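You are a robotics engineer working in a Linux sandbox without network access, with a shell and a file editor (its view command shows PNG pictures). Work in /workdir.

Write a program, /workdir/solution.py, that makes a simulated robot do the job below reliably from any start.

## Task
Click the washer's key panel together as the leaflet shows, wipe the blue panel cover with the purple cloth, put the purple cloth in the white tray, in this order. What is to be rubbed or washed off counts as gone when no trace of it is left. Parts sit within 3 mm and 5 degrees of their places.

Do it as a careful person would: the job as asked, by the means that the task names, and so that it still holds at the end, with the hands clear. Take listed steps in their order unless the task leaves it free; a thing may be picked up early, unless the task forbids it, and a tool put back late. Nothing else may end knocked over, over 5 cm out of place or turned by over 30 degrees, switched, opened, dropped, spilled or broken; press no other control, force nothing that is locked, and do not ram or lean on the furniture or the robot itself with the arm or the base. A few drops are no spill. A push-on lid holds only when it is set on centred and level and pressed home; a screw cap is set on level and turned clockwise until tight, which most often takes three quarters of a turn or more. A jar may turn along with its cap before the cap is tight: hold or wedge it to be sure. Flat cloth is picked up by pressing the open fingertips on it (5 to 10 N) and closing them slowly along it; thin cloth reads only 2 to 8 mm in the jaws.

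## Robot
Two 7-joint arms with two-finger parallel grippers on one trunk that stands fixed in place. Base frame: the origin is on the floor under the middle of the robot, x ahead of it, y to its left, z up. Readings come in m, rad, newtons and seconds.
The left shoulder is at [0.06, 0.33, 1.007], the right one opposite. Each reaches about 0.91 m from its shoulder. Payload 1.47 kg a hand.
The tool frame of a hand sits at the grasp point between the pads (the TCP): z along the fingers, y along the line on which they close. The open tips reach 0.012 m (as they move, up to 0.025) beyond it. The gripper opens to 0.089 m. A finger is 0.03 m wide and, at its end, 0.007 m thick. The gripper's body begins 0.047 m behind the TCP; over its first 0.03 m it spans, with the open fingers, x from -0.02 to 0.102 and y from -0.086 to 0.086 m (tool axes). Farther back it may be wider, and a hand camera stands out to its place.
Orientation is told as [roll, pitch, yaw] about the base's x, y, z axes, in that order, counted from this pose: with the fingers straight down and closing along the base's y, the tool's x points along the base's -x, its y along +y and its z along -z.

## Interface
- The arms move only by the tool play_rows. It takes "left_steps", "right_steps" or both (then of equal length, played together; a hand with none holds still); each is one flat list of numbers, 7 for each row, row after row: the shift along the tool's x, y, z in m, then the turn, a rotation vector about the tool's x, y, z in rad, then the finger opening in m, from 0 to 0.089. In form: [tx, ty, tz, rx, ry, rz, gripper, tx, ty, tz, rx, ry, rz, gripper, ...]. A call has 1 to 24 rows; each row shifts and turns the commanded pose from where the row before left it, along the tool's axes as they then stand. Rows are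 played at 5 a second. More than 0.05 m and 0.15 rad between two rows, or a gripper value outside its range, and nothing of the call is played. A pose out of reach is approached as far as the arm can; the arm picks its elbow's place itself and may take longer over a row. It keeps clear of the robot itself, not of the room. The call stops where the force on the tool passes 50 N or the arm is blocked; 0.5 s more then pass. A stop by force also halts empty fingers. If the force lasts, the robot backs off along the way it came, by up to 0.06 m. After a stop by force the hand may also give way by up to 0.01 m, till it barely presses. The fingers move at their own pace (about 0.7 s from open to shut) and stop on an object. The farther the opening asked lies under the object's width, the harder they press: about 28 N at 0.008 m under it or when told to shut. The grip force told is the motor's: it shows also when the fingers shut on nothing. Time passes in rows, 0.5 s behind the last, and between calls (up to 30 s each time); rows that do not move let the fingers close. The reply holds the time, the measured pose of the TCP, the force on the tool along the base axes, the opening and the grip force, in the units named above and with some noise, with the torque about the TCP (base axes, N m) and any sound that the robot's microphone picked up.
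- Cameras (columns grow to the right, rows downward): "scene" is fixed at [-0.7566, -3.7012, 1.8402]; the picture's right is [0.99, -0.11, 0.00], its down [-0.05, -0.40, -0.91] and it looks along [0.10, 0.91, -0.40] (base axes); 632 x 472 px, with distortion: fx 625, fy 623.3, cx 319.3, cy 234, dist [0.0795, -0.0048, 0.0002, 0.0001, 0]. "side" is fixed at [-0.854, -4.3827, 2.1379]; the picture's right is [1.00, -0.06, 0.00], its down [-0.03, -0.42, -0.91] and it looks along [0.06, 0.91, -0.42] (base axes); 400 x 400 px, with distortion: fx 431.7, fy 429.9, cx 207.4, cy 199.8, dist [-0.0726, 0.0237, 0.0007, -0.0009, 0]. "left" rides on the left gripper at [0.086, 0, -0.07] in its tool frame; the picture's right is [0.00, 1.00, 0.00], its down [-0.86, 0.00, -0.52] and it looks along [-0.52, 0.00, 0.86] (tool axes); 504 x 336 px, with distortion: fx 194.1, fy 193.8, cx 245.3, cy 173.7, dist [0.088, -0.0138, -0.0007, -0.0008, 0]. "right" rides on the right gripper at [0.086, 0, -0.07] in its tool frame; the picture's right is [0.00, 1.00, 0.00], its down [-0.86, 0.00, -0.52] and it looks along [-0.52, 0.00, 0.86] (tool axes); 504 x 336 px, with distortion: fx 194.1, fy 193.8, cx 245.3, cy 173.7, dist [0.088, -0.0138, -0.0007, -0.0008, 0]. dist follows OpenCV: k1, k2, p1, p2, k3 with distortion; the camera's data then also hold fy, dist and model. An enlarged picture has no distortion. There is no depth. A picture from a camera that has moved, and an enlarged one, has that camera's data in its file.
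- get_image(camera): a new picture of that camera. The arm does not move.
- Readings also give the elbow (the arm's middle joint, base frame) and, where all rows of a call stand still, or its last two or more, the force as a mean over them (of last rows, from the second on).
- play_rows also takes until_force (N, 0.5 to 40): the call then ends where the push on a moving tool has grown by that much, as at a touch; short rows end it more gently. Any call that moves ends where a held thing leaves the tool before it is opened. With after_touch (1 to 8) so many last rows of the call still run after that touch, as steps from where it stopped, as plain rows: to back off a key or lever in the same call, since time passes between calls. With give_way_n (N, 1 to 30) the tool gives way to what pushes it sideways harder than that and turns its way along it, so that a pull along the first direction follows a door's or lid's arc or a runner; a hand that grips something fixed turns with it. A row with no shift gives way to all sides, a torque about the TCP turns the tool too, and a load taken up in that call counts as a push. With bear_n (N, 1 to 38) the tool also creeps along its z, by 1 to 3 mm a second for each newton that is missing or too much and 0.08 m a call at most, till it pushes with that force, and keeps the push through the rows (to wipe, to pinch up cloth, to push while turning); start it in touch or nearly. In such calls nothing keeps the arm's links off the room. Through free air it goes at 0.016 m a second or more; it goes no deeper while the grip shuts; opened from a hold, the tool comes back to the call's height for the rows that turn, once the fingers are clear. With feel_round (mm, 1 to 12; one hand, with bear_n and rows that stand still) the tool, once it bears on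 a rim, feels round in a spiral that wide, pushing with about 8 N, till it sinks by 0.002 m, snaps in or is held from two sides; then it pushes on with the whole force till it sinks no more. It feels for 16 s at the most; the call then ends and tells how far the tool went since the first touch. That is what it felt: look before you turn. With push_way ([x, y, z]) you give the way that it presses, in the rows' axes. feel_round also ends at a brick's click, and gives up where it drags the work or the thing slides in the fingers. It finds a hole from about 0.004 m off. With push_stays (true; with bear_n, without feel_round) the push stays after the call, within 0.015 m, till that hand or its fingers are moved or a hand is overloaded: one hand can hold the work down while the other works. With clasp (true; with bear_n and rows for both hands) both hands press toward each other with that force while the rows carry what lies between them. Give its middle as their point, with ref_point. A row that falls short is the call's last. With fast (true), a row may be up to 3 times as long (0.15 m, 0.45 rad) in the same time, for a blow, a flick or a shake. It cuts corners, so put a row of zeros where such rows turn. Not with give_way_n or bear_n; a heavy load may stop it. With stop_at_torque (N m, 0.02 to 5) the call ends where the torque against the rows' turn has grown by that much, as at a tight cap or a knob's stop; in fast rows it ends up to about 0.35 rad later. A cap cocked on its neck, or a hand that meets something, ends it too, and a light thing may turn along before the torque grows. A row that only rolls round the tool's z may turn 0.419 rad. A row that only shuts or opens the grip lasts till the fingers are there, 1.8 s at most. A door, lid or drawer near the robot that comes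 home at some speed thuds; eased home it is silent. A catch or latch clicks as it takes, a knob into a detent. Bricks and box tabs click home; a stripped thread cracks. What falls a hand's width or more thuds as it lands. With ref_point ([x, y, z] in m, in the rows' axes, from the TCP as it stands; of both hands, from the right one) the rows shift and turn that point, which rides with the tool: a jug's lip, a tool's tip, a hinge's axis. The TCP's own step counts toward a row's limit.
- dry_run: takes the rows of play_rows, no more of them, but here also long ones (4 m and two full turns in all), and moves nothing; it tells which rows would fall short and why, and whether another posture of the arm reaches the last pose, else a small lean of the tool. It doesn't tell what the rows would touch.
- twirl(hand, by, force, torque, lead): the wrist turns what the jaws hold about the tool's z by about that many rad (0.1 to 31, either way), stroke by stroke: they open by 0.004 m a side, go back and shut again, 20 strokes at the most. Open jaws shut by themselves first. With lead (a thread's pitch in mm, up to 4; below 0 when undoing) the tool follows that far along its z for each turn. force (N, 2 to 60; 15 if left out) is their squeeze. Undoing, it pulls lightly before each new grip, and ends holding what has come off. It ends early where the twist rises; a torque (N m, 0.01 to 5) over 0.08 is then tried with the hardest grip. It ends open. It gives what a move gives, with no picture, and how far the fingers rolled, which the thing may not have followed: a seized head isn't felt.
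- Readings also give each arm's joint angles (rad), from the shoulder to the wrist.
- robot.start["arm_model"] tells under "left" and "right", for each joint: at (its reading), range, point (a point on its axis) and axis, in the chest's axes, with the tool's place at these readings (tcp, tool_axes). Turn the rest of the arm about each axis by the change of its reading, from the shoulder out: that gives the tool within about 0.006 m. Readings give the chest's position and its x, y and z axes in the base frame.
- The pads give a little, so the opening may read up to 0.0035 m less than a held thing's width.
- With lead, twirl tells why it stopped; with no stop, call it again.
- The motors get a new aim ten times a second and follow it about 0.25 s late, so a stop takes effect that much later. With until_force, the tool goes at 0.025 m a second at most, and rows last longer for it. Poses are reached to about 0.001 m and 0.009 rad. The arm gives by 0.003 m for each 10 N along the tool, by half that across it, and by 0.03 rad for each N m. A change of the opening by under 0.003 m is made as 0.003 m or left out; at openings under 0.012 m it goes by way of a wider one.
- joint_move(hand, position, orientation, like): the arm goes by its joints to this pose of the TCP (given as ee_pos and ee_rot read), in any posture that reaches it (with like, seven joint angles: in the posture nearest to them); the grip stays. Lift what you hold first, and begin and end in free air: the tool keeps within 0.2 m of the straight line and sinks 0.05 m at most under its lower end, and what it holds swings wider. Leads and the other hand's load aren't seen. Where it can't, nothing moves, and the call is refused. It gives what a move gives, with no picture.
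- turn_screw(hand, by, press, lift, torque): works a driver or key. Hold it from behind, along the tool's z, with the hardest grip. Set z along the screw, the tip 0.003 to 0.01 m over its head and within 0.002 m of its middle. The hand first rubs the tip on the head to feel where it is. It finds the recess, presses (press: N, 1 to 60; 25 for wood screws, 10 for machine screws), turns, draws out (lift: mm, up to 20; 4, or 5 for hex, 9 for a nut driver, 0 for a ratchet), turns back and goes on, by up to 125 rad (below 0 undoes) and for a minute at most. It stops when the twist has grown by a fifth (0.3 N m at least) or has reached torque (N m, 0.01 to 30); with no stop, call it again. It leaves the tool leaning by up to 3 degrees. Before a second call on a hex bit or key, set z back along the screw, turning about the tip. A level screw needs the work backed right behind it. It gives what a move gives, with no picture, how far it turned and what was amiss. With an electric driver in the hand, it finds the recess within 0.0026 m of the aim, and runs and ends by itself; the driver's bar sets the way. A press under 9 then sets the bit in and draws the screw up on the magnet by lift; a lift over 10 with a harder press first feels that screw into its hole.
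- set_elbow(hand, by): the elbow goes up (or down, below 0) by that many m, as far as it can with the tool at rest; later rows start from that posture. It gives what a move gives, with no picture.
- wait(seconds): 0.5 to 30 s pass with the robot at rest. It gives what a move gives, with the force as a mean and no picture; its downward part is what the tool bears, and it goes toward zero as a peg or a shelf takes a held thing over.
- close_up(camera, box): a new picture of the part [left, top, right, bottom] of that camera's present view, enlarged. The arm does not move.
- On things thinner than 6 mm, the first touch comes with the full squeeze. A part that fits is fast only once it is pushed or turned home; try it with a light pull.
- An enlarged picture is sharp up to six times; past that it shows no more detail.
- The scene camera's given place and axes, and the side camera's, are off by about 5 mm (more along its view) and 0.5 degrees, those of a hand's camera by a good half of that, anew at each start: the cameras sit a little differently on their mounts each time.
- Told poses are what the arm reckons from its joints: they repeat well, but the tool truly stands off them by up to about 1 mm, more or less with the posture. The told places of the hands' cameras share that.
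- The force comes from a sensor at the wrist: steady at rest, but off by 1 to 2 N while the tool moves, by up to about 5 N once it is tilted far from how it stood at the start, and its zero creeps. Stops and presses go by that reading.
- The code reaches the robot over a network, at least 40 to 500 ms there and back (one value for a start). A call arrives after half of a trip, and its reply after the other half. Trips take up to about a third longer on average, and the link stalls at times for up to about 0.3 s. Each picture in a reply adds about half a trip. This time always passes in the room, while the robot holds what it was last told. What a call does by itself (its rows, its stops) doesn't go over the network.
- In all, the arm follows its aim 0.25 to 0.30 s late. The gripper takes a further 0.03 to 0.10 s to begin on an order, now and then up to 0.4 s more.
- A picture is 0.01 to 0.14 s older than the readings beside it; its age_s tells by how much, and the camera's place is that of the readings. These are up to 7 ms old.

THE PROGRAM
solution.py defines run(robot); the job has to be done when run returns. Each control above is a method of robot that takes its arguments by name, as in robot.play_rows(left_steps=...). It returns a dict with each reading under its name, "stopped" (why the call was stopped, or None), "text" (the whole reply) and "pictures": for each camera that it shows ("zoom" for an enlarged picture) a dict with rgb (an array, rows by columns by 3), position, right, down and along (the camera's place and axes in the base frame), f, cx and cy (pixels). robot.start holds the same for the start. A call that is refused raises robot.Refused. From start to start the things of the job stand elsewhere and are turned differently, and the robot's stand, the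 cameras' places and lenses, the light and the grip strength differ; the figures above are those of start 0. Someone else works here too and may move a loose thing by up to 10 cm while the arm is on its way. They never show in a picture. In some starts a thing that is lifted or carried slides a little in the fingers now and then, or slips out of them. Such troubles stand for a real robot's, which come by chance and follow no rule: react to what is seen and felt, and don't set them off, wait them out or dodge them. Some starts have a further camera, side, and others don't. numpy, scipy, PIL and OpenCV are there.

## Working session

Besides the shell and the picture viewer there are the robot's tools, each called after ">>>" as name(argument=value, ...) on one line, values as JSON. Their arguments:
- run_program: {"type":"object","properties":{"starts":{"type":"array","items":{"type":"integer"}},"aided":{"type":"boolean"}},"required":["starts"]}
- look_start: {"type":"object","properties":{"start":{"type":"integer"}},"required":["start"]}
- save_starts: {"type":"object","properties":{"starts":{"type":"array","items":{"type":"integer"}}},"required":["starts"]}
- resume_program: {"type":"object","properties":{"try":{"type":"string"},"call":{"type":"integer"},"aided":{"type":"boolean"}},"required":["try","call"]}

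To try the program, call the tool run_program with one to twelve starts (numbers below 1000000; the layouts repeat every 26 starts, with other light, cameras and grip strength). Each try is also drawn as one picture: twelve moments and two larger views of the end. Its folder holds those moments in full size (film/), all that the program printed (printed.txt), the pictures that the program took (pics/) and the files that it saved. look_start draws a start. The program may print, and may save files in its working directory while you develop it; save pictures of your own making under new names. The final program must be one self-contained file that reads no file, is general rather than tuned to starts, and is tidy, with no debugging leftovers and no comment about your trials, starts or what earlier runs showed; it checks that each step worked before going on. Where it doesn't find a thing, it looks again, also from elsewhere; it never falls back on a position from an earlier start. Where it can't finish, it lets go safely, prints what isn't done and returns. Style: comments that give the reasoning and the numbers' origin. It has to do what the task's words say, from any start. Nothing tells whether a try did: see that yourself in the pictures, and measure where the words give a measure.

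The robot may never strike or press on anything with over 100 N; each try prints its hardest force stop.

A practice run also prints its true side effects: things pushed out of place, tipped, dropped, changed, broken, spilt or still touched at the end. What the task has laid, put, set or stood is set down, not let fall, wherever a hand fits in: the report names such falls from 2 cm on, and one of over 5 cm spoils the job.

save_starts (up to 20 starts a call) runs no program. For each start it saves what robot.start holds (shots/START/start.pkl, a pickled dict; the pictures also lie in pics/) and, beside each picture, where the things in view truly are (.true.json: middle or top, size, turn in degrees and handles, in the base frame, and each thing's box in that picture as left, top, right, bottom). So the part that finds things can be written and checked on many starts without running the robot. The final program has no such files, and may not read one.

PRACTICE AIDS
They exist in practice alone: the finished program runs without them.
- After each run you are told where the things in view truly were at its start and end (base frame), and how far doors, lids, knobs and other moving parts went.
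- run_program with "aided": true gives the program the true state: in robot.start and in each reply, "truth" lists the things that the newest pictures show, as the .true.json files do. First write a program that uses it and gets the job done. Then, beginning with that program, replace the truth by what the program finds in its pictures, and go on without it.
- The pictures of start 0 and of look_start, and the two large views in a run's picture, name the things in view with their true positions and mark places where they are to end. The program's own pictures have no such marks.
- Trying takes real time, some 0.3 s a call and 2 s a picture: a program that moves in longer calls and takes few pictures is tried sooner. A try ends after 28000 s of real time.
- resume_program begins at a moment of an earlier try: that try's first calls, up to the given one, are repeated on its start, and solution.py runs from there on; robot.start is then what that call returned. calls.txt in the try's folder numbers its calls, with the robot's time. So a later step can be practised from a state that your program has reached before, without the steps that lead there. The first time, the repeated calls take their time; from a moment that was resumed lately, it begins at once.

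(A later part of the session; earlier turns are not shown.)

```bash
cd /workdir && cat build.sh && wc -l src/*.py && cat src/a_geometry.py src/b_vision.py
```

```text
#!/bin/bash
# build.sh [extra files...]: concatenate the source parts into solution.py
cd /workdir; cat src/*.py "$@" > solution.py; python -m py_compile solution.py && echo built $(wc -l < solution.py) lines
  143 src/a_geometry.py
  303 src/b_vision.py
   71 src/c_parts.py
  318 src/d_hand.py
  186 src/e_find.py
  398 src/f_job.py
 1419 total
"""Click the washer's key panel together, wipe its cover, and lay the cloth in the tray.

The leaflet's order: circuit board on the shell's two pins, display on the board's header,
cover on the shell, four silver caps in the first four holes, then red (POWER) and green (START).

Only the hand cameras are used. A part is first found by its colour, then measured by fitting
a model of its edges. Each hand measures its own targets, so that the small errors of its arm
cancel between the thing it holds and the place where that thing goes.

Poses are in metres in the base frame. Figures on a part are in millimetres in its own frame:
u along it (from the display's end to the keys' end), v across it, w up from its underside.
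"""
import cv2
import numpy as np
from scipy.optimize import least_squares
from scipy.spatial import ConvexHull
from scipy.spatial.transform import Rotation

MM = 0.001
DEG = np.pi / 180
UP = np.array([0.0, 0.0, 1.0])
norm = np.linalg.norm


class Trouble(Exception):
    """A step cannot be finished; the text says why."""


# ---------------------------------------------------------------------------------- geometry

def turn(vector):
    return Rotation.from_rotvec(vector).as_matrix()


def turn_of(matrix):
    return Rotation.from_matrix(matrix).as_rotvec()


def unit(vector):
    return vector / norm(vector, axis=-1, keepdims=True)


def wrap(angle):
    return (angle + np.pi) % (2 * np.pi) - np.pi


class Pose:
    """A frame: axes R and origin t."""

    def __init__(self, R=np.eye(3), t=(0, 0, 0)):
        self.R, self.t = np.array(R, float), np.array(t, float)

    @staticmethod
    def flat(x, y, z, yaw=0.0):
        return Pose(turn(UP * yaw), (x, y, z))

    def __matmul__(self, other):
        return Pose(self.R @ other.R, self.t + self.R @ other.t)

    def inverse(self):
        return Pose(self.R.T, -self.R.T @ self.t)

    def carry(self, points):
        return points @ self.R.T + self.t

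    def at(self, u=0, v=0, w=0):
        return self.carry(np.array([u, v, w]) * MM)

    def moved(self, u=0, v=0, w=0):
        return Pose(self.R, self.at(u, v, w))

    def shifted(self, step):
        return Pose(self.R, self.t + step)

    def turned(self, vector, pivot=(0, 0, 0)):
        """Turned about its own axes through one of its points."""
        R = self.R @ turn(vector)
        return Pose(R, self.at(*pivot) - R @ np.array(pivot) * MM)

    def levelled(self):
        return Pose.flat(*self.t, self.yaw)

    def place_of(self, point):
        """(u, v, w) of a point of the base frame."""
        return (point - self.t) @ self.R / MM

    def near(self, other, distance, angle=np.pi):
        return norm(self.t - other.t) <= distance and norm(turn_of(self.R.T @ other.R)) <= angle

    @property
    def yaw(self):
        return np.arctan2(self.R[1, 0], self.R[0, 0])

    @property
    def slant(self):
        return np.arccos(np.clip(self.R[2, 2], -1, 1))


# ------------------------------------------------------------------------- the gripper's shape

FINGERS_DOWN = np.diag([1.0, -1.0, -1.0])   # with the camera on the far side of the fingers
CAMERA = Pose(turn(turn_of([[0, -0.856, -0.517], [1, 0, 0], [0, -0.517, 0.856]])), (0.086, 0, -0.07))
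WIDE_OPEN = 0.089


def attitude(heading=0.0, tilt=0.0, lean=0.0):
    """Tool axes: the camera's side faces the heading, and the fingers tilt toward it.

    The tilt is about the line on which the fingers close, so the pads stay upright. At 31
    degrees the camera looks straight down. A lean tips the pads too and only serves reach.
    """
    return Rotation.from_euler("ZYX", [heading, -tilt, lean]).as_matrix() @ FINGERS_DOWN


def angles_of(R):
    return Rotation.from_matrix(R @ FINGERS_DOWN).as_euler("ZYX") * [1, -1, 1]


def tip_reach(gap):
    """How far the tips stand beyond the TCP: they swing on 55 mm links, from 12 to 25 mm."""
    return np.sqrt(0.055 ** 2 - (gap / 2 - 0.0089) ** 2) - 0.030


def fingers_at(point, R, gap):
    """Tool pose that puts the lowest edge of the tilted, 30 mm wide fingers at a point."""
    side = 0.015 * np.clip(-R[2, 0] / 0.05, -1, 1)
    return Pose(R, point - R @ [side, 0, tip_reach(gap)])


# Balls (x, y, z, radius) round the fingers, the gripper's body, the camera and the wrist.
BULK = np.array([(0, y, z, 0.03) for y, z in ((0.035, 0), (-0.035, 0), (0.06, -0.06), (-0.06, -0.06))]
                + [(0.08, 0, -0.075, 0.035), (0, 0, -0.247, 0.05)])
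WORKSPACE = 0.53    # how far to the left the hand may go: there the table ends at a wall


def side_room(tool):
    return WORKSPACE - (tool.carry(BULK[:, :3])[:, 1] + BULK[:, 3]).max()


def camera_over(point, distance, heading=0.0, tilt=31 * DEG):
    """Tool pose from which the camera looks at a point."""
    R = attitude(heading, tilt)
    return Pose(R, point - R @ (CAMERA.t + distance * CAMERA.R[:, 2]))


# ---------------------------------------------------------------------------------- pictures

class Shot:
    """One picture of a hand camera, with the camera's corrected pose."""

    def __init__(self, picture, gap, mount, tint):
        self.rgb = picture["rgb"].astype(np.float32)
        self.focal = np.array([picture["f"], picture.get("fy", picture["f"])])
        self.centre = np.array([picture["cx"], picture["cy"]])
        self.lens = np.array(picture.get("dist", np.zeros(5)), float)
        axes = np.column_stack([picture["right"], picture["down"], picture["along"]])
        self.told = Pose(turn(turn_of(axes)), picture["position"])
        self.pose = self.told @ mount
        self.tint = tint
        self.channels = {"any": self.rgb}
        # The fingers and the gripper's body hide part of the view: keep their outlines.
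        tip = tip_reach(gap)
        profile = ((-1, 1), (9, 1), (-1, -60), (22, -30), (40, -45), (45, -60))
        bodies = [[(x, side * (gap / 2 + y * MM), tip + z * MM) for x in (-0.016, 0.016) for y, z in profile]
                  for side in (1, -1)]
        bodies.append([(x, y, z) for x in (-0.02, 0.025) for y in (-0.1, 0.1) for z in (-0.044, -0.06)])
        self.hidden = []
        for body in bodies:
            q = (CAMERA @ mount).inverse().carry(np.array(body))
            self.hidden.append(ConvexHull(q[:, :2] / q[:, 2:]).equations)

    def rays(self, points):
        q = (points - self.pose.t) @ self.pose.R
        return q[..., :2] / np.maximum(q[..., 2:], 1e-3), q[..., 2]

    def project(self, points):
        x, y = np.moveaxis(self.rays(points)[0], -1, 0)
        k1, k2, p1, p2, _ = self.lens
        r2 = np.minimum(x * x + y * y, 3.5)   # beyond the picture's corner the lens formula folds back
        k = 1 + k1 * r2 + k2 * r2 * r2
        bent = np.stack([x * k + 2 * p1 * x * y + p2 * (r2 + 2 * x * x),
                         y * k + p1 * (r2 + 2 * y * y) + 2 * p2 * x * y], -1)
        return bent * self.focal + self.centre

    def sees(self, points, margin=0.0):
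        rays, depth = self.rays(points)
        pixels = self.project(points)
        seen = (depth > 0.02) & ((pixels > 4) & (pixels < np.array(self.rgb.shape[1::-1]) - 5)).all(-1)
        for outline in self.hidden:
            seen &= (rays @ outline[:, :2].T + outline[:, 2]).max(-1) > margin / np.maximum(depth, 0.02)
        return seen

    def channel(self, name):
        if name not in self.channels:
            self.channels[name] = self.rgb @ np.array(CONTRASTS[name], np.float32)
        return self.channels[name]

    def colours(self, points):
        """Brightness, red and blue of a grid of points: logarithms, relative to the grey table.

        Ratios to the table take out the colour cast and the exposure of each camera.
        """
        pixels = self.project(points).astype(np.float32)
        soft = cv2.GaussianBlur(self.rgb, (0, 0), 0.6)
        r, g, b = np.moveaxis(np.log(cv2.remap(soft, pixels[..., 0], pixels[..., 1], cv2.INTER_LINEAR) + 8), -1, 0)
        return np.stack([(r + g + b) / 3, r - g, b - g], -1) - self.tint


# Mixes of red, green and blue in which a shape is brighter than what lies round it.
CONTRASTS = {"light": (1 / 3, 1 / 3, 1 / 3), "dark": (-1 / 3, -1 / 3, -1 / 3),
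             "green": (-0.5, 1, -0.5), "not green": (0.5, -1, 0.5),
             "blue": (-1, 0, 1), "not blue": (1, 0, -1), "dark or not blue": (0.7, 0, -1)}


# -------------------------------------------------------------------- measuring by the edges

def rectangle(u, v, length, width, w):
    return np.array([(u + a * length / 2, v + b * width / 2, w)
                     for a, b in ((-1, -1), (1, -1), (1, 1), (-1, 1))]) * MM


def circle(u, v, diameter, w):
    a = np.arange(32) * np.pi / 16
    return np.column_stack([u + diameter / 2 * np.cos(a), v + diameter / 2 * np.sin(a), w + 0 * a]) * MM


class Shape:
    """One outline on a part: a flat loop, or the silhouette of the body spanned by several."""

    def __init__(self, contrast, *loops):
        self.contrast, self.solid, self.corners = contrast, len(loops) > 1, np.vstack(loops)
        self.length = np.ptp(self.corners[:, 0])

    def outline(self, eye):
        """Evenly spaced points of the outline as seen from a point, with its direction there."""
        corners = self.corners
        if self.solid:
            axis = unit(np.clip(eye, corners.min(0), corners.max(0)) - eye + 1e-9)
            across = unit(np.cross(axis, [0.31, 0.83, 0.46]))
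            rays = corners - eye
            seen = np.column_stack([rays @ across, rays @ np.cross(across, axis)])
            corners = corners[ConvexHull(seen / np.maximum(rays @ axis, 1e-6)[:, None]).vertices]
        sides = np.roll(corners, -1, 0) - corners
        ends = np.r_[0, np.cumsum(norm(sides, axis=1))]
        count = max(16, int(ends[-1] / (2 * MM if self.length > 0.05 else MM)))
        along = (np.arange(count) + 0.5) * ends[-1] / count
        i = np.searchsorted(ends, along) - 1
        return corners[i] + unit(sides[i]) * (along - ends[i])[:, None], unit(sides[i])


def find_edges(shapes, pose, shot, reach):
    """For each visible outline point, the best edge of the picture within reach across it."""
    found = []
    eye = pose.inverse().carry(shot.pose.t)
    for number, shape in enumerate(shapes):
        points, directions = shape.outline(eye)
        seen = shot.sees(pose.carry(points), 0.7 * reach)
        if seen.sum() < 2:
            continue
        points, directions = points[seen], directions[seen]
        pixels = shot.project(pose.carry(points))
        along = unit(shot.project(pose.carry(points + 1e-4 * directions)) - pixels)
        across = np.column_stack([-along[:, 1], along[:, 0]])
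        scale = shot.focal[0] / shot.rays(pose.carry(points))[1]
        span = np.maximum(reach * scale, 2.0)[:, None]
        half = int(min(np.ceil(2 * span.max()), 40))
        offsets = np.linspace(-1, 1, 2 * half + 1) * span
        image = shot.channel(shape.contrast)

        def sample(offset):
            places = [(pixels[:, None] + across[:, None] * offset[..., None] + side * along[:, None])
                      .astype(np.float32) for side in (-1.5, 0, 1.5)]
            return np.mean([cv2.remap(image, q[..., 0], q[..., 1], cv2.INTER_CUBIC,
                                      borderMode=cv2.BORDER_REPLICATE) for q in places], 0)

        width = np.maximum(0.75, span / half)
        step = sample(offsets - width) - sample(offsets + width)
        if step.ndim == 3:
            step = np.sqrt((step ** 2).mean(-1))
        peak = (step[:, 1:-1] >= step[:, :-2]) & (step[:, 1:-1] >= step[:, 2:])
        merit = step[:, 1:-1] * np.exp(-0.5 * (offsets[:, 1:-1] / span) ** 2)
        row, best = np.arange(len(points)), np.argmax(np.where(peak, merit, -1e3), 1) + 1
        before, top, after = step[row, best - 1], step[row, best], step[row, best + 1]
        between = np.clip(0.5 * (before - after) / np.minimum(before - 2 * top + after, -1e-6), -1, 1)
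        offset = offsets[row, best] + between * span[:, 0] / half
        strength = np.where(peak[row, best - 1] & (top > 3), top, 0)   # 3 grey levels: the grain
        # The two ends of a long outline count as features of their own.
        end = np.sign(points[:, 0]) * (abs(directions[:, 1]) > 0.7) * (shape.length > 0.15)
        found.append((points, pixels + across * offset[:, None], across, scale, strength, 3 * number + end))
    return [np.concatenate(column) for column in zip(*found)]


class Fit:
    """The pose at which a part's outlines lie best on the edges of some pictures.

    slack: how far the pose may be off in u, v, w (mm) and about these axes through the pivot
    (degrees). reaches: how far (mm) edges are looked for, round after round.
    share: the part of the visible outline that ends up on an edge. A right pose has 0.7 to 1, a
    wrong one under 0.4, unless it is merely shifted along a row of like features; then one
    feature is left without its edges, which `weakest` tells.
    """

    def __init__(self, shapes, start, shots, slack, reaches=(5, 3, 1.5, 0.8), pivot=(0, 0, 0)):
        self.pose, self.share, self.weakest, self.count = start, 0.0, 0.0, 0
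        prior = np.diag((np.array(slack) * np.repeat([MM, DEG], 3)) ** -2)
        x = np.zeros(6)

        def pose_of(change):
            return start.turned(change[3:], pivot).shifted(start.R @ change[:3])

        def misses(change):
            pose = pose_of(change)
            return np.concatenate([((shot.project(pose.carry(e[0])) - e[1]) * e[2]).sum(1) / e[3]
                                   for shot, e in edges])

        for reach in reaches:
            edges = [(shot, find_edges(shapes, pose_of(x), shot, reach * MM)) for shot in shots]
            edges = [(shot, e) for shot, e in edges if e]
            if not edges:
                return
            scale, strength, feature = (np.concatenate([e[i] for _, e in edges]) for i in (3, 4, 5))
            noise = np.hypot(0.25 / scale, 0.05 * MM)   # a quarter pixel, and the model's own error
            for i, narrow in enumerate((0.6, 0.4, 0.3, 0.2, 0.2)):
                miss = misses(x)
                if i % 3 == 0:
                    slope = np.column_stack([(misses(x + 1e-5 * d) - miss) / 1e-5 for d in np.eye(6)])
                stray = miss / np.maximum(narrow * reach * MM, 1.5 * noise)
                weight = np.minimum(strength / 12, 1) / (2 * noise * (1 + stray ** 2)) ** 2
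                self.information = slope.T @ (slope * weight[:, None])
                x = x - np.linalg.solve(self.information + prior, slope.T @ (weight * miss) + prior @ x)
        met = (strength > 0) & (np.abs(misses(x)) < np.maximum(0.4 * MM, 0.6 / scale))
        self.pose, self.share, self.count = pose_of(x), met.mean(), int(met.sum())
        features = (met[feature == k] for k in set(feature))
        self.weakest = min((points.mean() for points in features if len(points) >= 14), default=0)

    @property
    def sure(self):
        return self.share > 0.55 and self.weakest > 0.25 and self.count >= 40


def camera_mount(sightings):
    """Where a camera really sits on its hand, from one thing at rest seen from several sides.

    sightings: (camera pose as told, Fit made with that pose). Returns the correction, the
    thing's pose, and the largest miss in units of what the fit and the arm (0.3 mm, 0.1
    degrees between postures) leave open.
    """
    weights = []
    for camera, seen in sightings:
        lever = np.eye(6)
        lever[:3, 3:] = np.cross(seen.pose.t - (camera @ CAMERA.inverse()).t, np.eye(3))
        axes = np.kron(np.eye(2), seen.pose.R)
        spread = 9 * axes @ np.linalg.inv(seen.information + np.eye(6)) @ axes.T
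        spread += lever @ np.diag(np.repeat([0.3 * MM, 0.1 * DEG], 3) ** 2) @ lever.T
        weights.append(np.linalg.cholesky(np.linalg.inv(spread)).T)

    def unpack(x):
        first = sightings[0][1].pose
        return Pose(turn(x[3:6]), x[:3]), Pose(turn(x[9:]) @ first.R, first.t + x[6:9])

    def misses(x):
        mount, thing = unpack(x)
        out = []
        for (camera, seen), weight in zip(sightings, weights):
            looks = camera @ (camera @ mount).inverse() @ thing
            out.append(weight @ np.r_[looks.t - seen.pose.t, turn_of(looks.R @ seen.pose.R.T)])
        return np.r_[np.concatenate(out), x[:3] / (5 * MM), x[3:6] / (0.6 * DEG)]   # the mount's stated error

    best = least_squares(misses, np.zeros(12), x_scale=1e-3)
    return (*unpack(best.x), np.abs(best.fun).max())


# ------------------------------------------------------------------------- finding by colour

def ramp(value, zero, one):
    return np.clip((value - zero) / (one - zero), 0, 1)


def disc(size):
    return cv2.getStructuringElement(cv2.MORPH_ELLIPSE, (size, size))


def hue_like(colours, hue, spread, least):
    """1 where a colour has this hue (degrees in the red-blue plane) and at least this strength."""
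    red, blue = colours[..., 1], colours[..., 2]
    off = wrap(np.arctan2(blue, red) - hue * DEG) / (spread * DEG)
    return np.exp(-off ** 4) * ramp(np.hypot(red, blue), 0.8 * least, 1.2 * least)


def pale_like(colours, blueness):
    """1 where a colour is light and only just bluer (below 0: warmer) than the table."""
    light, red, blue = np.moveaxis(colours, -1, 0)
    share = (blue - red) / blueness
    return ramp(share, 0.25, 0.6) * ramp(share, 2, 1.5) * ramp(light, -0.3, -0.1) * ramp(abs(red + blue), 0.12, 0.08)


class Plan:
    """A picture laid flat on a level plane, 2 mm to the cell, over all the table within reach."""

    CELL = 2 * MM

    def __init__(self, shot, height):
        x, y = np.meshgrid(np.arange(0.49, 1.06, self.CELL), np.arange(-0.56, 0.56, self.CELL), indexing="ij")
        self.shot, self.points = shot, np.stack([x, y, height + 0 * x], -1)
        self.seen = shot.sees(self.points, 2 * MM)
        self.colours = shot.colours(self.points)

    def cells(self, points):
        index = np.round((points[..., :2] - self.points[0, 0, :2]) / self.CELL).astype(int)
        return tuple(np.moveaxis(np.clip(index, 0, np.array(self.seen.shape) - 1), -1, 0))

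    def matches(self, part, count):
        """Likely places of a part, best first: its colour inside its outline, and none just outside.

        Unseen cells count neither way, so a part that is half hidden is still placed rightly.
        """
        vote = ((part.colour(self.colours) - 0.35) * self.seen).astype(np.float32)
        half = np.array(part.size[:2]) / 2
        reach = int((norm(half) + 10) * MM / self.CELL)
        x, y = np.mgrid[-reach:reach + 1, -reach:reach + 1] * self.CELL / MM
        round_part = half[0] == half[1]
        yaws = [0.0] if round_part else np.arange(0, np.pi, 8 / half[0])   # the ends move 8 mm a step
        best, best_yaw = np.full(vote.shape, -1.0), np.zeros(vote.shape)
        for yaw in yaws:
            u, v = x * np.cos(yaw) + y * np.sin(yaw), y * np.cos(yaw) - x * np.sin(yaw)
            beyond = np.hypot(u, v) - half[0] if round_part else np.maximum(abs(u) - half[0], abs(v) - half[1])
            inside, outside = beyond < 0, (beyond > 2) & (beyond < 9)
            pattern = (inside / inside.sum() - 0.6 * outside / outside.sum()).astype(np.float32)
            score = cv2.filter2D(vote, -1, pattern, borderType=cv2.BORDER_CONSTANT)
            best_yaw[score > best] = yaw
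            best = np.maximum(best, score)
        places = []
        while len(places) < count and best.max() > 0.2:
            cell = np.unravel_index(np.argmax(best), best.shape)
            places.append((best[cell], Pose.flat(*self.points[cell], best_yaw[cell])))
            best[norm(self.points - self.points[cell], axis=-1) < max(2 * half[1], half[0]) * MM] = -1
        return places

    def room(self, centre=UP, radius=0.0):
        """For each cell, the distance to the nearest one that is not seen to be bare table.
        What is within the radius of the centre does not count."""
        soft = cv2.GaussianBlur(self.colours, (0, 0), 1)
        bare = self.seen & (norm(soft[..., 1:], axis=-1) < 0.05) & (soft[..., 0] > -0.5) & (soft[..., 0] < 0.35)
        bare |= norm((self.points - centre)[..., :2], axis=-1) < radius
        bare = cv2.medianBlur(bare.astype(np.uint8), 3)
        return cv2.distanceTransform(bare, cv2.DIST_L2, 5) * self.CELL
```

```bash
cd /workdir && cat src/c_parts.py src/d_hand.py
```

```text
# --------------------------------------------------------------------------------- the parts
# Sizes and colours were measured in close pictures of the parts. Hues are angles in the plane of
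# log(red/green) and log(blue/green); strengths allow for glare, which halves them.

class Part:
    """size: (u, v, w); face: w of the surface that shows the colour; details: the places
    worth enlarging; width: what the jaws read when they hold it."""

    def __init__(self, name, size, face, colour, shapes, details=(), width=0):
        self.name, self.size, self.face, self.colour = name, size, face, colour
        self.shapes, self.details, self.width = shapes, details, width * MM


KEYS = (10, 40, 70, 100, 133, 165)   # u of the six switches and of the holes over them
PINS = ((-172, 0), (149, 12.5))
RELAY = -22.8                        # u of the relay, the one tall block on the board
HEADER = -105                        # u of the header and of the window over it

SHELL = Part(
    "beige shell", (374, 50, 24), 20, lambda c: hue_like(c, 280, 22, 0.12),
    [Shape("light", rectangle(0, 0, 374, 50, 24)), Shape("dark", rectangle(0, 0, 368, 44, 24))]
    + [Shape("light", circle(u, v, 6, 21.3)) for u, v in PINS],
    details=[rectangle(u, 0, 90, 64, 24) for u in (-155, 155)])

BOARD_BUT_RELAY = (
    [Shape("green", rectangle(0, 0, 360, 38, 0), rectangle(0, 0, 360, 38, 1.6)),
     Shape("not green", rectangle(HEADER, 5, 40, 6, 1.6), rectangle(HEADER, 5, 40, 6, 5),
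           rectangle(HEADER, 5, 37.6, 3.6, 6.2))]
    + [Shape("not green", circle(u, v, 7.2, 1.6)) for u, v in PINS]
    + [Shape("light", rectangle(u, 0, 12.1, 12.1, 7.4)) for u in KEYS])

BOARD = Part(
    "green circuit board", (360, 38, 15), 2, lambda c: hue_like(c, 210, 18, 0.25),
    BOARD_BUT_RELAY
    + [Shape("not green", rectangle(RELAY, 0, 21.8, 21.8, 1.6), rectangle(RELAY, 0, 21.8, 21.8, 14.6))],
    width=22)

DIGITS = ([Shape("not blue", np.array([(-6.9, -6.7, 12), (2.1, -6.7, 12), (-2.4, 5.6, 12)]) * MM)]
          + [Shape("blue", rectangle(u, v, 10.5, 6.05, 12))
             for u in (-34.25, -18.7, 14.05, 31.45) for v in (-3.9, 3.85)])

DISPLAY = Part(
    "black display", (100, 28, 12), 12,
    lambda c: np.maximum(ramp(c[..., 0], -0.3, -0.5) * ramp(norm(c[..., 1:], axis=-1), 0.2, 0.1),
                         hue_like(c, 303, 14, 0.15)),
    [Shape("dark", rectangle(0, 0, 100, 28, 0), rectangle(0, 0, 100, 28, 12))] + DIGITS,
    details=[rectangle(0, 0, 120, 50, 12)], width=28)

COVER = Part(
    "blue cover", (381, 57, 14), 14, lambda c: hue_like(c, 142, 20, 0.11),
    [Shape("blue", rectangle(0, 0, 381, 57, 14))]
    + [Shape("dark or not blue", circle(u, 0, 21, 14)) for u in KEYS],
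    details=[rectangle(90, 0, 215, 75, 14)], width=57)

CAP_SHAPES = [Shape("any", circle(0, 0, 18.8, 0), circle(0, 0, 20, 0.8), circle(0, 0, 20, 18.2),
                    circle(0, 0, 19.2, 18.7), circle(0, 0, 6, 20)),
              Shape("any", circle(0, 0, 19.7, 18.4))]
SILVER, RED, GREEN = (
    Part(name + " cap", (20, 20, 20), 17, colour, CAP_SHAPES, details=[rectangle(0, 0, 50, 50, 10)], width=19.5)
    for name, colour in (("silver", lambda c: pale_like(c, 0.115)),
                         ("red", lambda c: hue_like(c, 355, 18, 0.4)),
                         ("green", lambda c: hue_like(c, 215, 18, 0.35))))
CAPS = (SILVER, SILVER, SILVER, SILVER, RED, GREEN)   # hole by hole, as the leaflet shows them

TRAY = Part(
    "white tray", (235, 180, 30), 30, lambda c: pale_like(c, -0.06),
    [Shape("any", rectangle(0, 0, 235, 180, 30))])

CLOTH = Part("purple cloth", (180, 90, 6), 6, lambda c: hue_like(c, 67, 22, 0.25), [])


# ---------------------------------------------------------------------------------- the hands

class Grip:
    """How a hand takes a part: the tool's attitude in the part's frame, the point (u, v, w) for
    the fingers' lowest edge, and the opening (mm) on the way down and for letting go."""

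    def __init__(self, part, heading, tilt, point, opening, release=None):
        self.part, self.R, self.point = part, attitude(heading * DEG, tilt * DEG), np.array(point, float)
        self.opening, self.release = opening * MM, (release or opening) * MM

    def tool(self, pose):
        return pose @ fingers_at(self.point * MM, self.R, self.part.width)

    def stance(self, pose):
        """60 mm higher and a little back, the camera sees the part past the fingers. The arm
        stands nearly as it will for the grip, so its errors are the same for both."""
        tool = self.tool(pose)
        return tool.shifted(0.06 * UP - 0.025 * unit(tool.R[:, 0] * [1, 1, 0]))


class Hand:
    """One arm with its gripper, its wrist sensor and its camera."""

    def __init__(self, robot, side):
        self.robot, self.side = robot, side
        self.outward = 1 if side == "left" else -1
        self.shoulder = np.array(robot.start["chest position"]) + [0.06, 0.33 * self.outward, 0]
        self.mount, self.tint = Pose(), np.zeros(3)
        self.table = 0.74       # a usual table's height, for the first look; then measured
        self.part = None        # what the hand holds ...
        self.held = Pose()      # ... how that sits in the tool's frame ...
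        self.origin = Pose()    # ... and the tool's pose when it took it
        self.snaps = 0
        self.read(robot.start)
        self.aim, self.opening = self.pose, WIDE_OPEN

    def read(self, reply):
        turned = Rotation.from_euler("xyz", reply[self.side + "_ee_rot"]).as_matrix()
        self.pose = Pose(turned @ np.diag([-1.0, 1.0, -1.0]), reply[self.side + "_ee_pos"])
        self.gap = reply[self.side + "_finger_gap"]
        self.force = np.array(reply[self.side + "_wrist_force"])
        self.joints, self.elbow = reply[self.side + "_joint angles"], reply[self.side + "_elbow"]
        self.stopped = reply["stopped"] or ("out of reach" if "out of reach" in reply["text"] else None)
        self.snaps += any("snap" in line for line in reply["text"].split("\n") if line.startswith("heard"))

    # ---- moving

    def wrist(self, tool):
        """The wrist as seen from the shoulder. By the arm's model it is 0.247 m behind the TCP
        and 0.076 m off the tool's axis, on the shoulder's side."""
        fingers = tool.R[:, 2]
        line = tool.t - 0.247 * fingers - self.shoulder
        return line - 0.076 * unit(line - fingers * (line @ fingers))

    def spare_reach(self, tool):
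        """How far the arm (0.297 + 0.351 m) is from being stretched out, or the hand from the wall;
        below 0, do not go there. The last joint turns about 135 degrees either way from ahead."""
        if abs(angles_of(tool.R)[0]) > 132 * DEG:
            return -1.0
        return min(0.645 - norm(self.wrist(tool)), side_room(tool))

    def wrist_bend(self, tool):
        """The angle between forearm and fingers with the elbow up; it counts against the pose
        once the fingers rise above the forearm's line. Near 0 the wrist may flip over."""
        wrist = self.wrist(tool)
        at_wrist = np.arccos(min((0.351 ** 2 + wrist @ wrist - 0.297 ** 2) / (2 * 0.351 * norm(wrist)), 1))
        dip = at_wrist + 12.7 * DEG - np.arcsin(unit(wrist)[2])   # the forearm is cranked by 12.7 degrees
        out = unit(wrist * [1, 1, 0])
        above, aside = tool.R[:, 2] @ (np.sin(dip) * out + np.cos(dip) * UP), tool.R[:, 2] @ np.cross(UP, out)
        return np.hypot(above, aside) - 2 * max(above, 0)

    def view_of(self, point, distance, heading=0, tilt=31):
        """A pose from which the camera looks at a point, as near that tilt as the arm likes."""
        views = [camera_over(point, distance, heading * DEG, other * DEG)
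                 for other in sorted(range(-9, 52, 5), key=lambda other: abs(other - tilt))]
        return max(views, key=lambda view: (min(self.spare_reach(view), 0.005), min(self.wrist_bend(view), 0.3)))

    def rows(self, *poses, step=0.045, rest=3):
        """Rows from the present aim through some poses, halting at each so no corner is cut.

        Heading, tilt and lean change evenly, so the hand never turns round the back.
        """
        rows, last = [], self.aim
        for goal in poses:
            start, first = last, angles_of(last.R)
            change = angles_of(goal.R) - first
            count = int(np.ceil(max(norm(goal.t - start.t) / step, np.abs(change).sum() / 0.14) - 1e-6))
            for share in np.arange(1, count + 1) / max(count, 1):
                pose = Pose(attitude(*(first + share * change)), start.t + share * (goal.t - start.t))
                if side_room(pose) < min(side_room(last), -0.01):
                    raise Trouble("the left hand would come too near the wall")
                rows.append([*last.R.T @ (pose.t - last.t), *turn_of(last.R.T @ pose.R), self.opening])
                last = pose
            rows += self.still(1 if count and rest else 0)
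        return rows + self.still(max(rest - 1, 0))

    def still(self, count):
        return [[0, 0, 0, 0, 0, 0, self.opening]] * count

    def play(self, rows, **options):
        """Play rows; False if they were stopped. Raises Trouble when what was held is gone."""
        for first in range(0, len(rows), 24):
            batch = np.array(rows[first:first + 24], float)
            self.read(self.robot.play_rows(**{self.side + "_steps": batch.ravel().tolist()}, **options))
            for row in batch:
                self.aim = self.aim @ Pose(turn(row[3:6]), row[:3])
            if self.stopped:
                self.aim = self.pose   # a stop also sets the robot's aim to where the hand is
                break
        if self.part and not self.holds(self.part):
            name, self.part = self.part.name, None
            raise Trouble(f"the {name} slipped out of the fingers")
        if self.stopped == "out of reach":
            raise Trouble(f"the {self.side} arm cannot reach that far")
        return not self.stopped

    def move(self, *poses, step=0.045):
        """Move through free air, and make sure of having arrived."""
        if not self.play(self.rows(*poses, step=step)):
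            if "left the tool" not in self.stopped or not self.play(self.rows(poses[-1], step=step)):
                raise Trouble(f"the {self.side} arm was stopped: {self.stopped}")
        miss = self.pose.t - self.aim.t
        if norm(miss) > 6 * MM:
            self.aim = self.pose
            raise Trouble(f"the {self.side} arm cannot get where it should")
        # Readings are rounded and the joints stick a little: trust aim and reading by halves.
        self.aim = Pose(turn(turn_of(self.pose.R @ self.aim.R.T) / 2) @ self.aim.R, self.aim.t + miss / 2)

    def nudge(self, goal):
        """Steps under 1 mm or 0.4 degrees are lost in the joints' friction: go by a detour."""
        self.move(goal.turned(np.array([1, 1, 2]) * DEG).shifted(6 * MM * UP), goal)

    def rise(self, height, step=0.015):
        self.move(self.aim.shifted(height * UP), step=step)

    def travel(self, goal, opening=WIDE_OPEN):
        """Go with empty fingers, over all that stands on the table: the finished panel is 48 mm
        high, and the tips are up to 30 mm under the TCP."""
        def high(pose):
            return pose.shifted(UP * max(0, self.table + 0.085 - pose.t[2]))

        if not high(self.aim).near(self.aim, 5 * MM):
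            self.move(high(self.aim), step=0.02)
        if abs(self.joints[2]) > 1.1 or abs(self.joints[4]) > 2 or abs(self.elbow[1]) > 0.44:
            self.park()
        if not self.part:
            self.opening = opening
        self.move(high(goal), goal)

    def park(self):
        """Get out of the way, and into a plain posture: with many moves the elbow drifts sideways,
        till the shoulder or the wrist flips over and comes near the end of its range."""
        if self.aim.t[2] < self.table + 0.15:   # this way of moving may sink by 0.05 m
            self.play(self.rows(Pose(self.aim.R, [*self.aim.t[:2], self.table + 0.16]), step=0.03))
        self.read(self.robot.joint_move(hand=self.side, position=[0.56, 0.28 * self.outward, self.table + 0.22],
                                        orientation=[0, 0, np.pi], like=[0, 0.1, 0, 2, 0, 1.1, 0]))
        self.aim = self.pose

    def face_forward(self):
        """Roll the hand so that its camera is on the far side, the way its last joint allows."""
        model = self.robot.start["arm_model"][self.side]
        sense = np.sign(np.dot(model["axis"][6], model["tool_axes"][2]))
        heading = angles_of(self.pose.R)[0]
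        roll = min((heading, heading - np.copysign(2 * np.pi, heading)), key=lambda a: abs(self.joints[6] + sense * a))
        self.play([[0, 0, 0, 0, 0, roll / 10, self.opening]] * 10 + self.still(2))

    # ---- feeling

    def touch(self, depth, newtons=3, step=0.002, way=-UP):
        """Advance until something pushes back; True if it did."""
        for _ in range(2):
            goal = self.aim.shifted(way * depth)
            if self.play(self.rows(goal, step=step, rest=0), until_force=newtons):
                return False
            if "left the tool" not in self.stopped:
                break
            depth = (goal.t - self.pose.t) @ way
        return True

    def give(self):
        """How the arm yields to a force at the tool (m/N), as measured by pressing on the table.

        It is soft this far out, and a push from below also bends it outward.
        """
        out = (self.pose.t - self.shoulder) * [1, 1, 0]
        softness, out = (norm(out) / 0.72) ** 1.3 * MM, unit(out)
        axes = np.array([out, np.cross(UP, out), UP])
        return softness * axes.T @ np.array([[0.6, 0, 0.33], [0, 0.7, 0], [0.33, 0, 0.97]]) @ axes

    def bear(self, newtons, zero):
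        """Change the aim so that the hand presses straight down with this force."""
        missing = UP * newtons - (self.force - zero)
        self.play(self.rows(self.aim.shifted(-self.give() @ missing), step=0.003))

    def press_home(self, top, R, levels):
        """Press a part with the closed fingertips, harder step by step, till it snaps. `top` is
        where its top belongs. True if it snapped, or lies that low from having snapped before."""
        home, before = fingers_at(top, R, 0), self.snaps
        self.travel(home.shifted(0.011 * UP), 0)
        self.play(self.still(1))
        zero = self.force
        if not self.touch(0.022, 2, 0.001):
            return False
        self.play(self.still(3))
        height = self.pose.t[2]
        for newtons in levels:
            # The catches take within 3 mm: far more means that something else is yielding.
            if self.snaps > before or height - self.pose.t[2] > 6 * MM:
                break
            self.bear(newtons, zero)
        self.bear(1, zero)
        proud = self.pose.t[2] - home.t[2]
        self.rise(0.015)
        return self.snaps > before or abs(proud) < 1.5 * MM

    def wiggle(self, radius, twist=0.0):
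        """Rub the held part round in a widening spiral with 3 N, so that it drops into its seat."""
        centre = self.aim.shifted(-self.give() @ UP * 3)
        rows, last = [], self.aim
        for a in np.linspace(0, 5 * np.pi, 21):
            share = a / (5 * np.pi)
            pose = Pose(turn(UP * twist * share * np.sin(1.6 * a)) @ centre.R,
                        centre.t + radius * share * np.array([np.cos(a), np.sin(a), 0]))
            rows.append([*last.R.T @ (pose.t - last.t), *turn_of(last.R.T @ pose.R), self.opening])
            last = pose
        if self.play(rows + self.still(2)):
            self.play(self.rows(self.pose))   # aim at where it has come to rest: that ends the push

    # ---- holding

    def jaws(self, opening):
        self.opening = opening
        self.play(self.still(4))

    def holds(self, part):
        if part is CLOTH:
            return 1.5 * MM < self.gap < 18 * MM
        return abs(self.gap - part.width) < 3 * MM

    def take(self, pose, grip):
        """Come down round a part, feeling for anything in the way, and close on it."""
        part, tool, up = grip.part, grip.tool(pose), pose.R[:, 2]
        self.opening = grip.opening
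        self.move(tool.shifted(0.024 * up))
        if self.touch(0.024, 4, 0.004, -up) and (self.pose.t - tool.t) @ up > 3 * MM:
            raise Trouble(f"the fingers met something on the way to the {part.name}")
        self.play(self.still(2))
        self.held, self.origin = self.pose.inverse() @ pose, self.pose
        self.jaws(0)
        if not self.holds(part):
            self.jaws(grip.opening)
            raise Trouble(f"the jaws did not close on the {part.name}")
        self.part = part

    def pinch(self):
        """Press the open fingertips on the cloth with 7 N, close them slowly, and lift it."""
        if not self.touch(0.075, 3, 0.003):
            raise Trouble("the fingers do not meet the cloth")
        self.origin = self.pose
        self.play(self.still(6), bear_n=7)
        closing = [[0, 0, 0, 0, 0, 0, gap] for gap in np.linspace(self.opening, 0, 21)[1:]]
        self.opening = 0
        self.play(closing + self.still(3), bear_n=7)
        # The press has left the robot's aim under the hand, by what the arm yields to 7 N.
        self.aim = self.pose.shifted(-self.give() @ UP * 7)
        if self.holds(CLOTH):
            self.rise(0.025, 0.008)
        if not self.holds(CLOTH):
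            self.jaws(self.gap + 0.02)
            raise Trouble("the fingers did not get hold of the cloth")
        self.part = CLOTH
        self.rise(0.115, 0.02)

    def holding(self):
        return self.pose @ self.held

    def tool_for(self, goal):
        """The tool pose that brings the held part to a pose."""
        return goal @ self.held.inverse()

    def release(self, opening):
        self.part = None
        self.jaws(opening)

    def withdraw(self):
        """After a mishap: put what is still held back where it was, and get clear."""
        try:
            if self.part:
                top = max(self.aim.t[2], self.origin.t[2]) + 0.02
                self.move(*(pose.shifted(UP * (top - pose.t[2])) for pose in (self.aim, self.origin)), step=0.02)
                self.touch(top - self.origin.t[2] + 0.005, step=0.003)
        except Trouble as trouble:
            print(trouble)
        if self.part:
            self.release(self.gap + 10 * MM)
        if self.pose.t[2] < self.table + 0.08:
            self.play(self.rows(self.aim.shifted(UP * (self.table + 0.085 - self.aim.t[2])), step=0.01))

    # ---- looking

    def look(self, *regions):
        """A wide picture, and an enlarged one of each region (points in the base frame)."""
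        picture = self.robot.get_image(camera=self.side)["pictures"][self.side]
        shots = [Shot(picture, self.gap, self.mount, self.tint)]
        size = np.array(shots[0].rgb.shape[1::-1])
        for region in regions:
            pixels = np.clip(shots[0].project(region), 0, size)
            half = np.maximum(np.ptp(pixels, axis=0) / 2, size / 12)   # sharp up to six times
            middle = np.clip((pixels.min(0) + pixels.max(0)) / 2, half, size - half)
            box = [int(value) for value in (*middle - half, *middle + half)]
            picture = self.robot.close_up(camera=self.side, box=box)["pictures"]["zoom"]
            shots.append(Shot(picture, self.gap, self.mount, self.tint))
        return shots

    def look_at(self, part, pose, *more):
        return self.look(*(pose.carry(detail) for detail in part.details), *more)
```

```bash
cd /workdir && cat src/e_find.py
```

```text
# ---------------------------------------------------------------------------- finding the parts

# How far a pose may be off (mm along u, v, w; degrees about them).
LEVEL = (10, 10, 2, 0.2, 0.2, 3)
ANYHOW = (10, 10, 10, 4, 4, 4)
# Points of the table that a hand looks at from 0.32 m, one after the other, till it finds a
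# thing. Each picture takes in about 0.75 m by 0.4 m; y counts outward on that hand's side.
SURVEYS = {"left": ((0.62, 0.08), (0.72, 0.26), (0.62, -0.1), (0.76, 0.05), (0.56, 0.28)),
           "right": ((0.63, 0.23), (0.66, 0.0), (0.75, 0.2), (0.6, 0.42), (0.56, -0.12))}


def survey(hand):
    for x, y in SURVEYS[hand.side]:
        hand.travel(hand.view_of(np.array([x, y * hand.outward, hand.table]), 0.32))
        shot = hand.look()[0]
        if not hand.tint.any():
            plan = Plan(shot, hand.table)
            hand.tint = shot.tint = np.median(plan.colours[plan.seen], 0)   # most of it is table
        yield shot


def sight(part, shot, base, count=2):
    """Rough poses of a part that may lie flat at some height, best first."""
    places = Plan(shot, base + part.face * MM).matches(part, count + 2)
    return [pose.moved(w=-part.face) for score, pose in places if score > 0.3][:count]


def both_ways(pose):
    return pose, pose.turned(UP * np.pi)


def refine(part, start, shots, table):
    """Fit a part from a rough pose. One picture tells the roll of a narrow thing badly, so it is
    taken to lie level if that explains the edges about as well."""
    fit = Fit(part.shapes, start, shots, ANYHOW, (8, 5, 3, 1.5, 0.8))
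    if fit.share > 0.3 and fit.pose.slant < 15 * DEG:
        face = fit.pose.at(w=part.face)
        height = face[2] - part.face * MM
        start = Pose.flat(*face[:2], table if abs(height - table) < 5 * MM else height, fit.pose.yaw)
        level = Fit(part.shapes, start, shots, LEVEL, (3, 1.5, 0.8))
        if level.count > 0.94 * fit.count:
            level.pose = level.pose.levelled()
            return level
    return fit


def search(part, shots, table):
    """The best fit of a part anywhere in the pictures: on the table, on the jig, on the shell."""
    best = None
    for height in (0, 12, 24, 36):
        for rough in sight(part, shots[0], table + height * MM):
            for start in both_ways(rough):
                fit = refine(part, start, shots, table)
                if best is None or (fit.sure, fit.count) > (best.sure, best.count):
                    best = fit
        if best and best.sure:
            break
    return best


def find(hand, part, stance, guess=None):
    """Measure a part from close by; stance(pose) tells from where.

    If it is not where it was last seen, look round the table for it, and come close again.
    """
    def leads():
        if guess:
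            yield guess
        for shot in survey(hand):
            fit = search(part, [shot], hand.table)
            if fit and fit.share > 0.4:
                yield fit.pose

    for lead in leads():
        for _ in range(3):
            if hand.spare_reach(stance(lead)) < -4 * MM:
                break
            hand.travel(stance(lead))
            shots = hand.look_at(part, lead)
            fit = refine(part, lead, shots, hand.table)
            if not fit.sure:
                fit = search(part, shots, hand.table)
            if not (fit and fit.sure):
                break
            if fit.pose.near(lead, 12 * MM, 8 * DEG):
                return fit.pose
            lead = fit.pose
    raise Trouble(f"the {part.name} is not to be found within the {hand.side} hand's reach")


def from_above(hand, part, distance):
    return lambda pose: hand.view_of(pose.at(w=part.size[2]), distance)


def calibrate(hand):
    """Find the camera's true place on the hand (it is told up to 8 mm wrong) and the table's
    height, from five views of the cover: its outline and six holes fix its pose well."""
    cover = next((fit.pose for shot in survey(hand) for fit in [search(COVER, [shot], hand.table)]
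                  if fit and fit.share > 0.5), None)
    if not cover:
        raise Trouble("the blue cover is not to be seen")
    spot = 60 if hand.side == "left" else 130   # among the holes, toward this arm
    hand.mount, sightings = Pose(), []
    for heading, tilt in ((-80, 31), (-40, 1), (0, 21), (40, 1), (80, 31)):
        view = hand.view_of(cover.at(spot, 0, 14), 0.2, heading, tilt)
        if hand.spare_reach(view) > 0:
            hand.travel(view)
            shots = hand.look_at(COVER, cover)
            fit = Fit(COVER.shapes, cover, shots, ANYHOW, (10, 6, 3, 1.5, 0.8))
            if not fit.sure:
                fit = search(COVER, shots, hand.table)
                fit = fit and Fit(COVER.shapes, fit.pose, shots, ANYHOW, (1.5, 0.8))
            if fit and fit.sure:
                sightings.append((shots[0].told, fit))
    if len(sightings) < 4:
        raise Trouble("the cover was not seen from enough sides")
    mount, cover, miss = camera_mount(sightings)
    if miss > 5:
        raise Trouble("the views of the cover do not agree")
    hand.mount, hand.table = mount, cover.t[2]
    hand.park()


def find_in_hand(hand, shapes, grip, shots, reaches):
    """Correct how the held part sits. Between the pads it can only slide, or turn about the line
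    on which they close; if it is not where it was, those ways are tried."""
    across = np.abs(grip.R[:, 1]).round()
    along = np.cross(across, UP)
    slack = np.r_[4 - 3 * across, 1.2 + 2 * across]
    expected, best = hand.holding(), None
    changes = [(a, b, c) for a in (0, -4, 4, -9, 9) for b in (0, -3, -7, 3) for c in (0, -4, 4)]
    for tip, drop, slide in sorted(changes, key=norm):
        start = expected.turned(across * tip * DEG, grip.point).moved(*(drop * UP + slide * along))
        fit = Fit(shapes, start, shots, slack, reaches, grip.point)
        if best is None or fit.share > best.share:
            best = fit
        if best.sure and best.share > 0.68:
            break
    if not best.sure:
        raise Trouble(f"the {hand.part.name} is not seen in the fingers as it should be")
    hand.held = hand.pose.inverse() @ best.pose


def find_cloth(hand, guess=None):
    """A plan from above the cloth, and for each cell how far it lies inside the cloth."""
    def purple(shot):
        plan = Plan(shot, hand.table + 0.01)
        mask = ((CLOTH.colour(plan.colours) > 0.5) & plan.seen).astype(np.uint8)
        _, labels, stats, _ = cv2.connectedComponentsWithStats(cv2.morphologyEx(mask, cv2.MORPH_CLOSE, disc(5)))
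        areas = stats[:, cv2.CC_STAT_AREA] * (np.arange(len(stats)) > 0)
        mask = (labels == np.argmax(areas)) & (areas.max() > 300)   # crumpled, it still covers 1000 cells
        return plan, cv2.distanceTransform(mask.astype(np.uint8), cv2.DIST_L2, 5) * plan.CELL

    def leads():
        if guess is not None:
            yield guess
        for shot in survey(hand):
            plan, depth = purple(shot)
            if depth.any():
                yield plan.points[depth > 0].mean(0)

    for lead in leads():
        hand.travel(hand.view_of(np.minimum(lead, (0.88, WORKSPACE - 0.11, 1)), 0.27))
        plan, depth = purple(hand.look()[0])
        if depth.any():
            return plan, depth
    raise Trouble("the purple cloth is not to be found")


def smudges_on(cover, shot):
    """(u, v) of the light smudges between the cover's end and its lettering; None if hidden.

    A smudge is some 5 mm across, hardly coloured, and 0.5 to 0.8 lighter than what lies round it.
    The digits are orange, reflections are broader, and the window's rim is narrower.
    """
    places = np.stack(np.meshgrid(np.arange(-186, -48, 0.5), np.arange(-16, 25, 0.5), [14]), -1)[:, :, 0]
    points = cover.carry(places * MM)
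    colours = shot.colours(points)
    if ((CLOTH.colour(colours) > 0.5) | ~shot.sees(points)).mean() > 0.02:
        return None
    light, red, blue = np.moveaxis(colours, -1, 0)
    grey = (light - 0.9 * np.maximum(abs(red - blue) - 0.1, 0)).astype(np.float32)
    small, broad = (cv2.morphologyEx(grey, cv2.MORPH_OPEN, disc(size)) for size in (5, 23))
    return places[small - broad > 0.2][:, :2]
```

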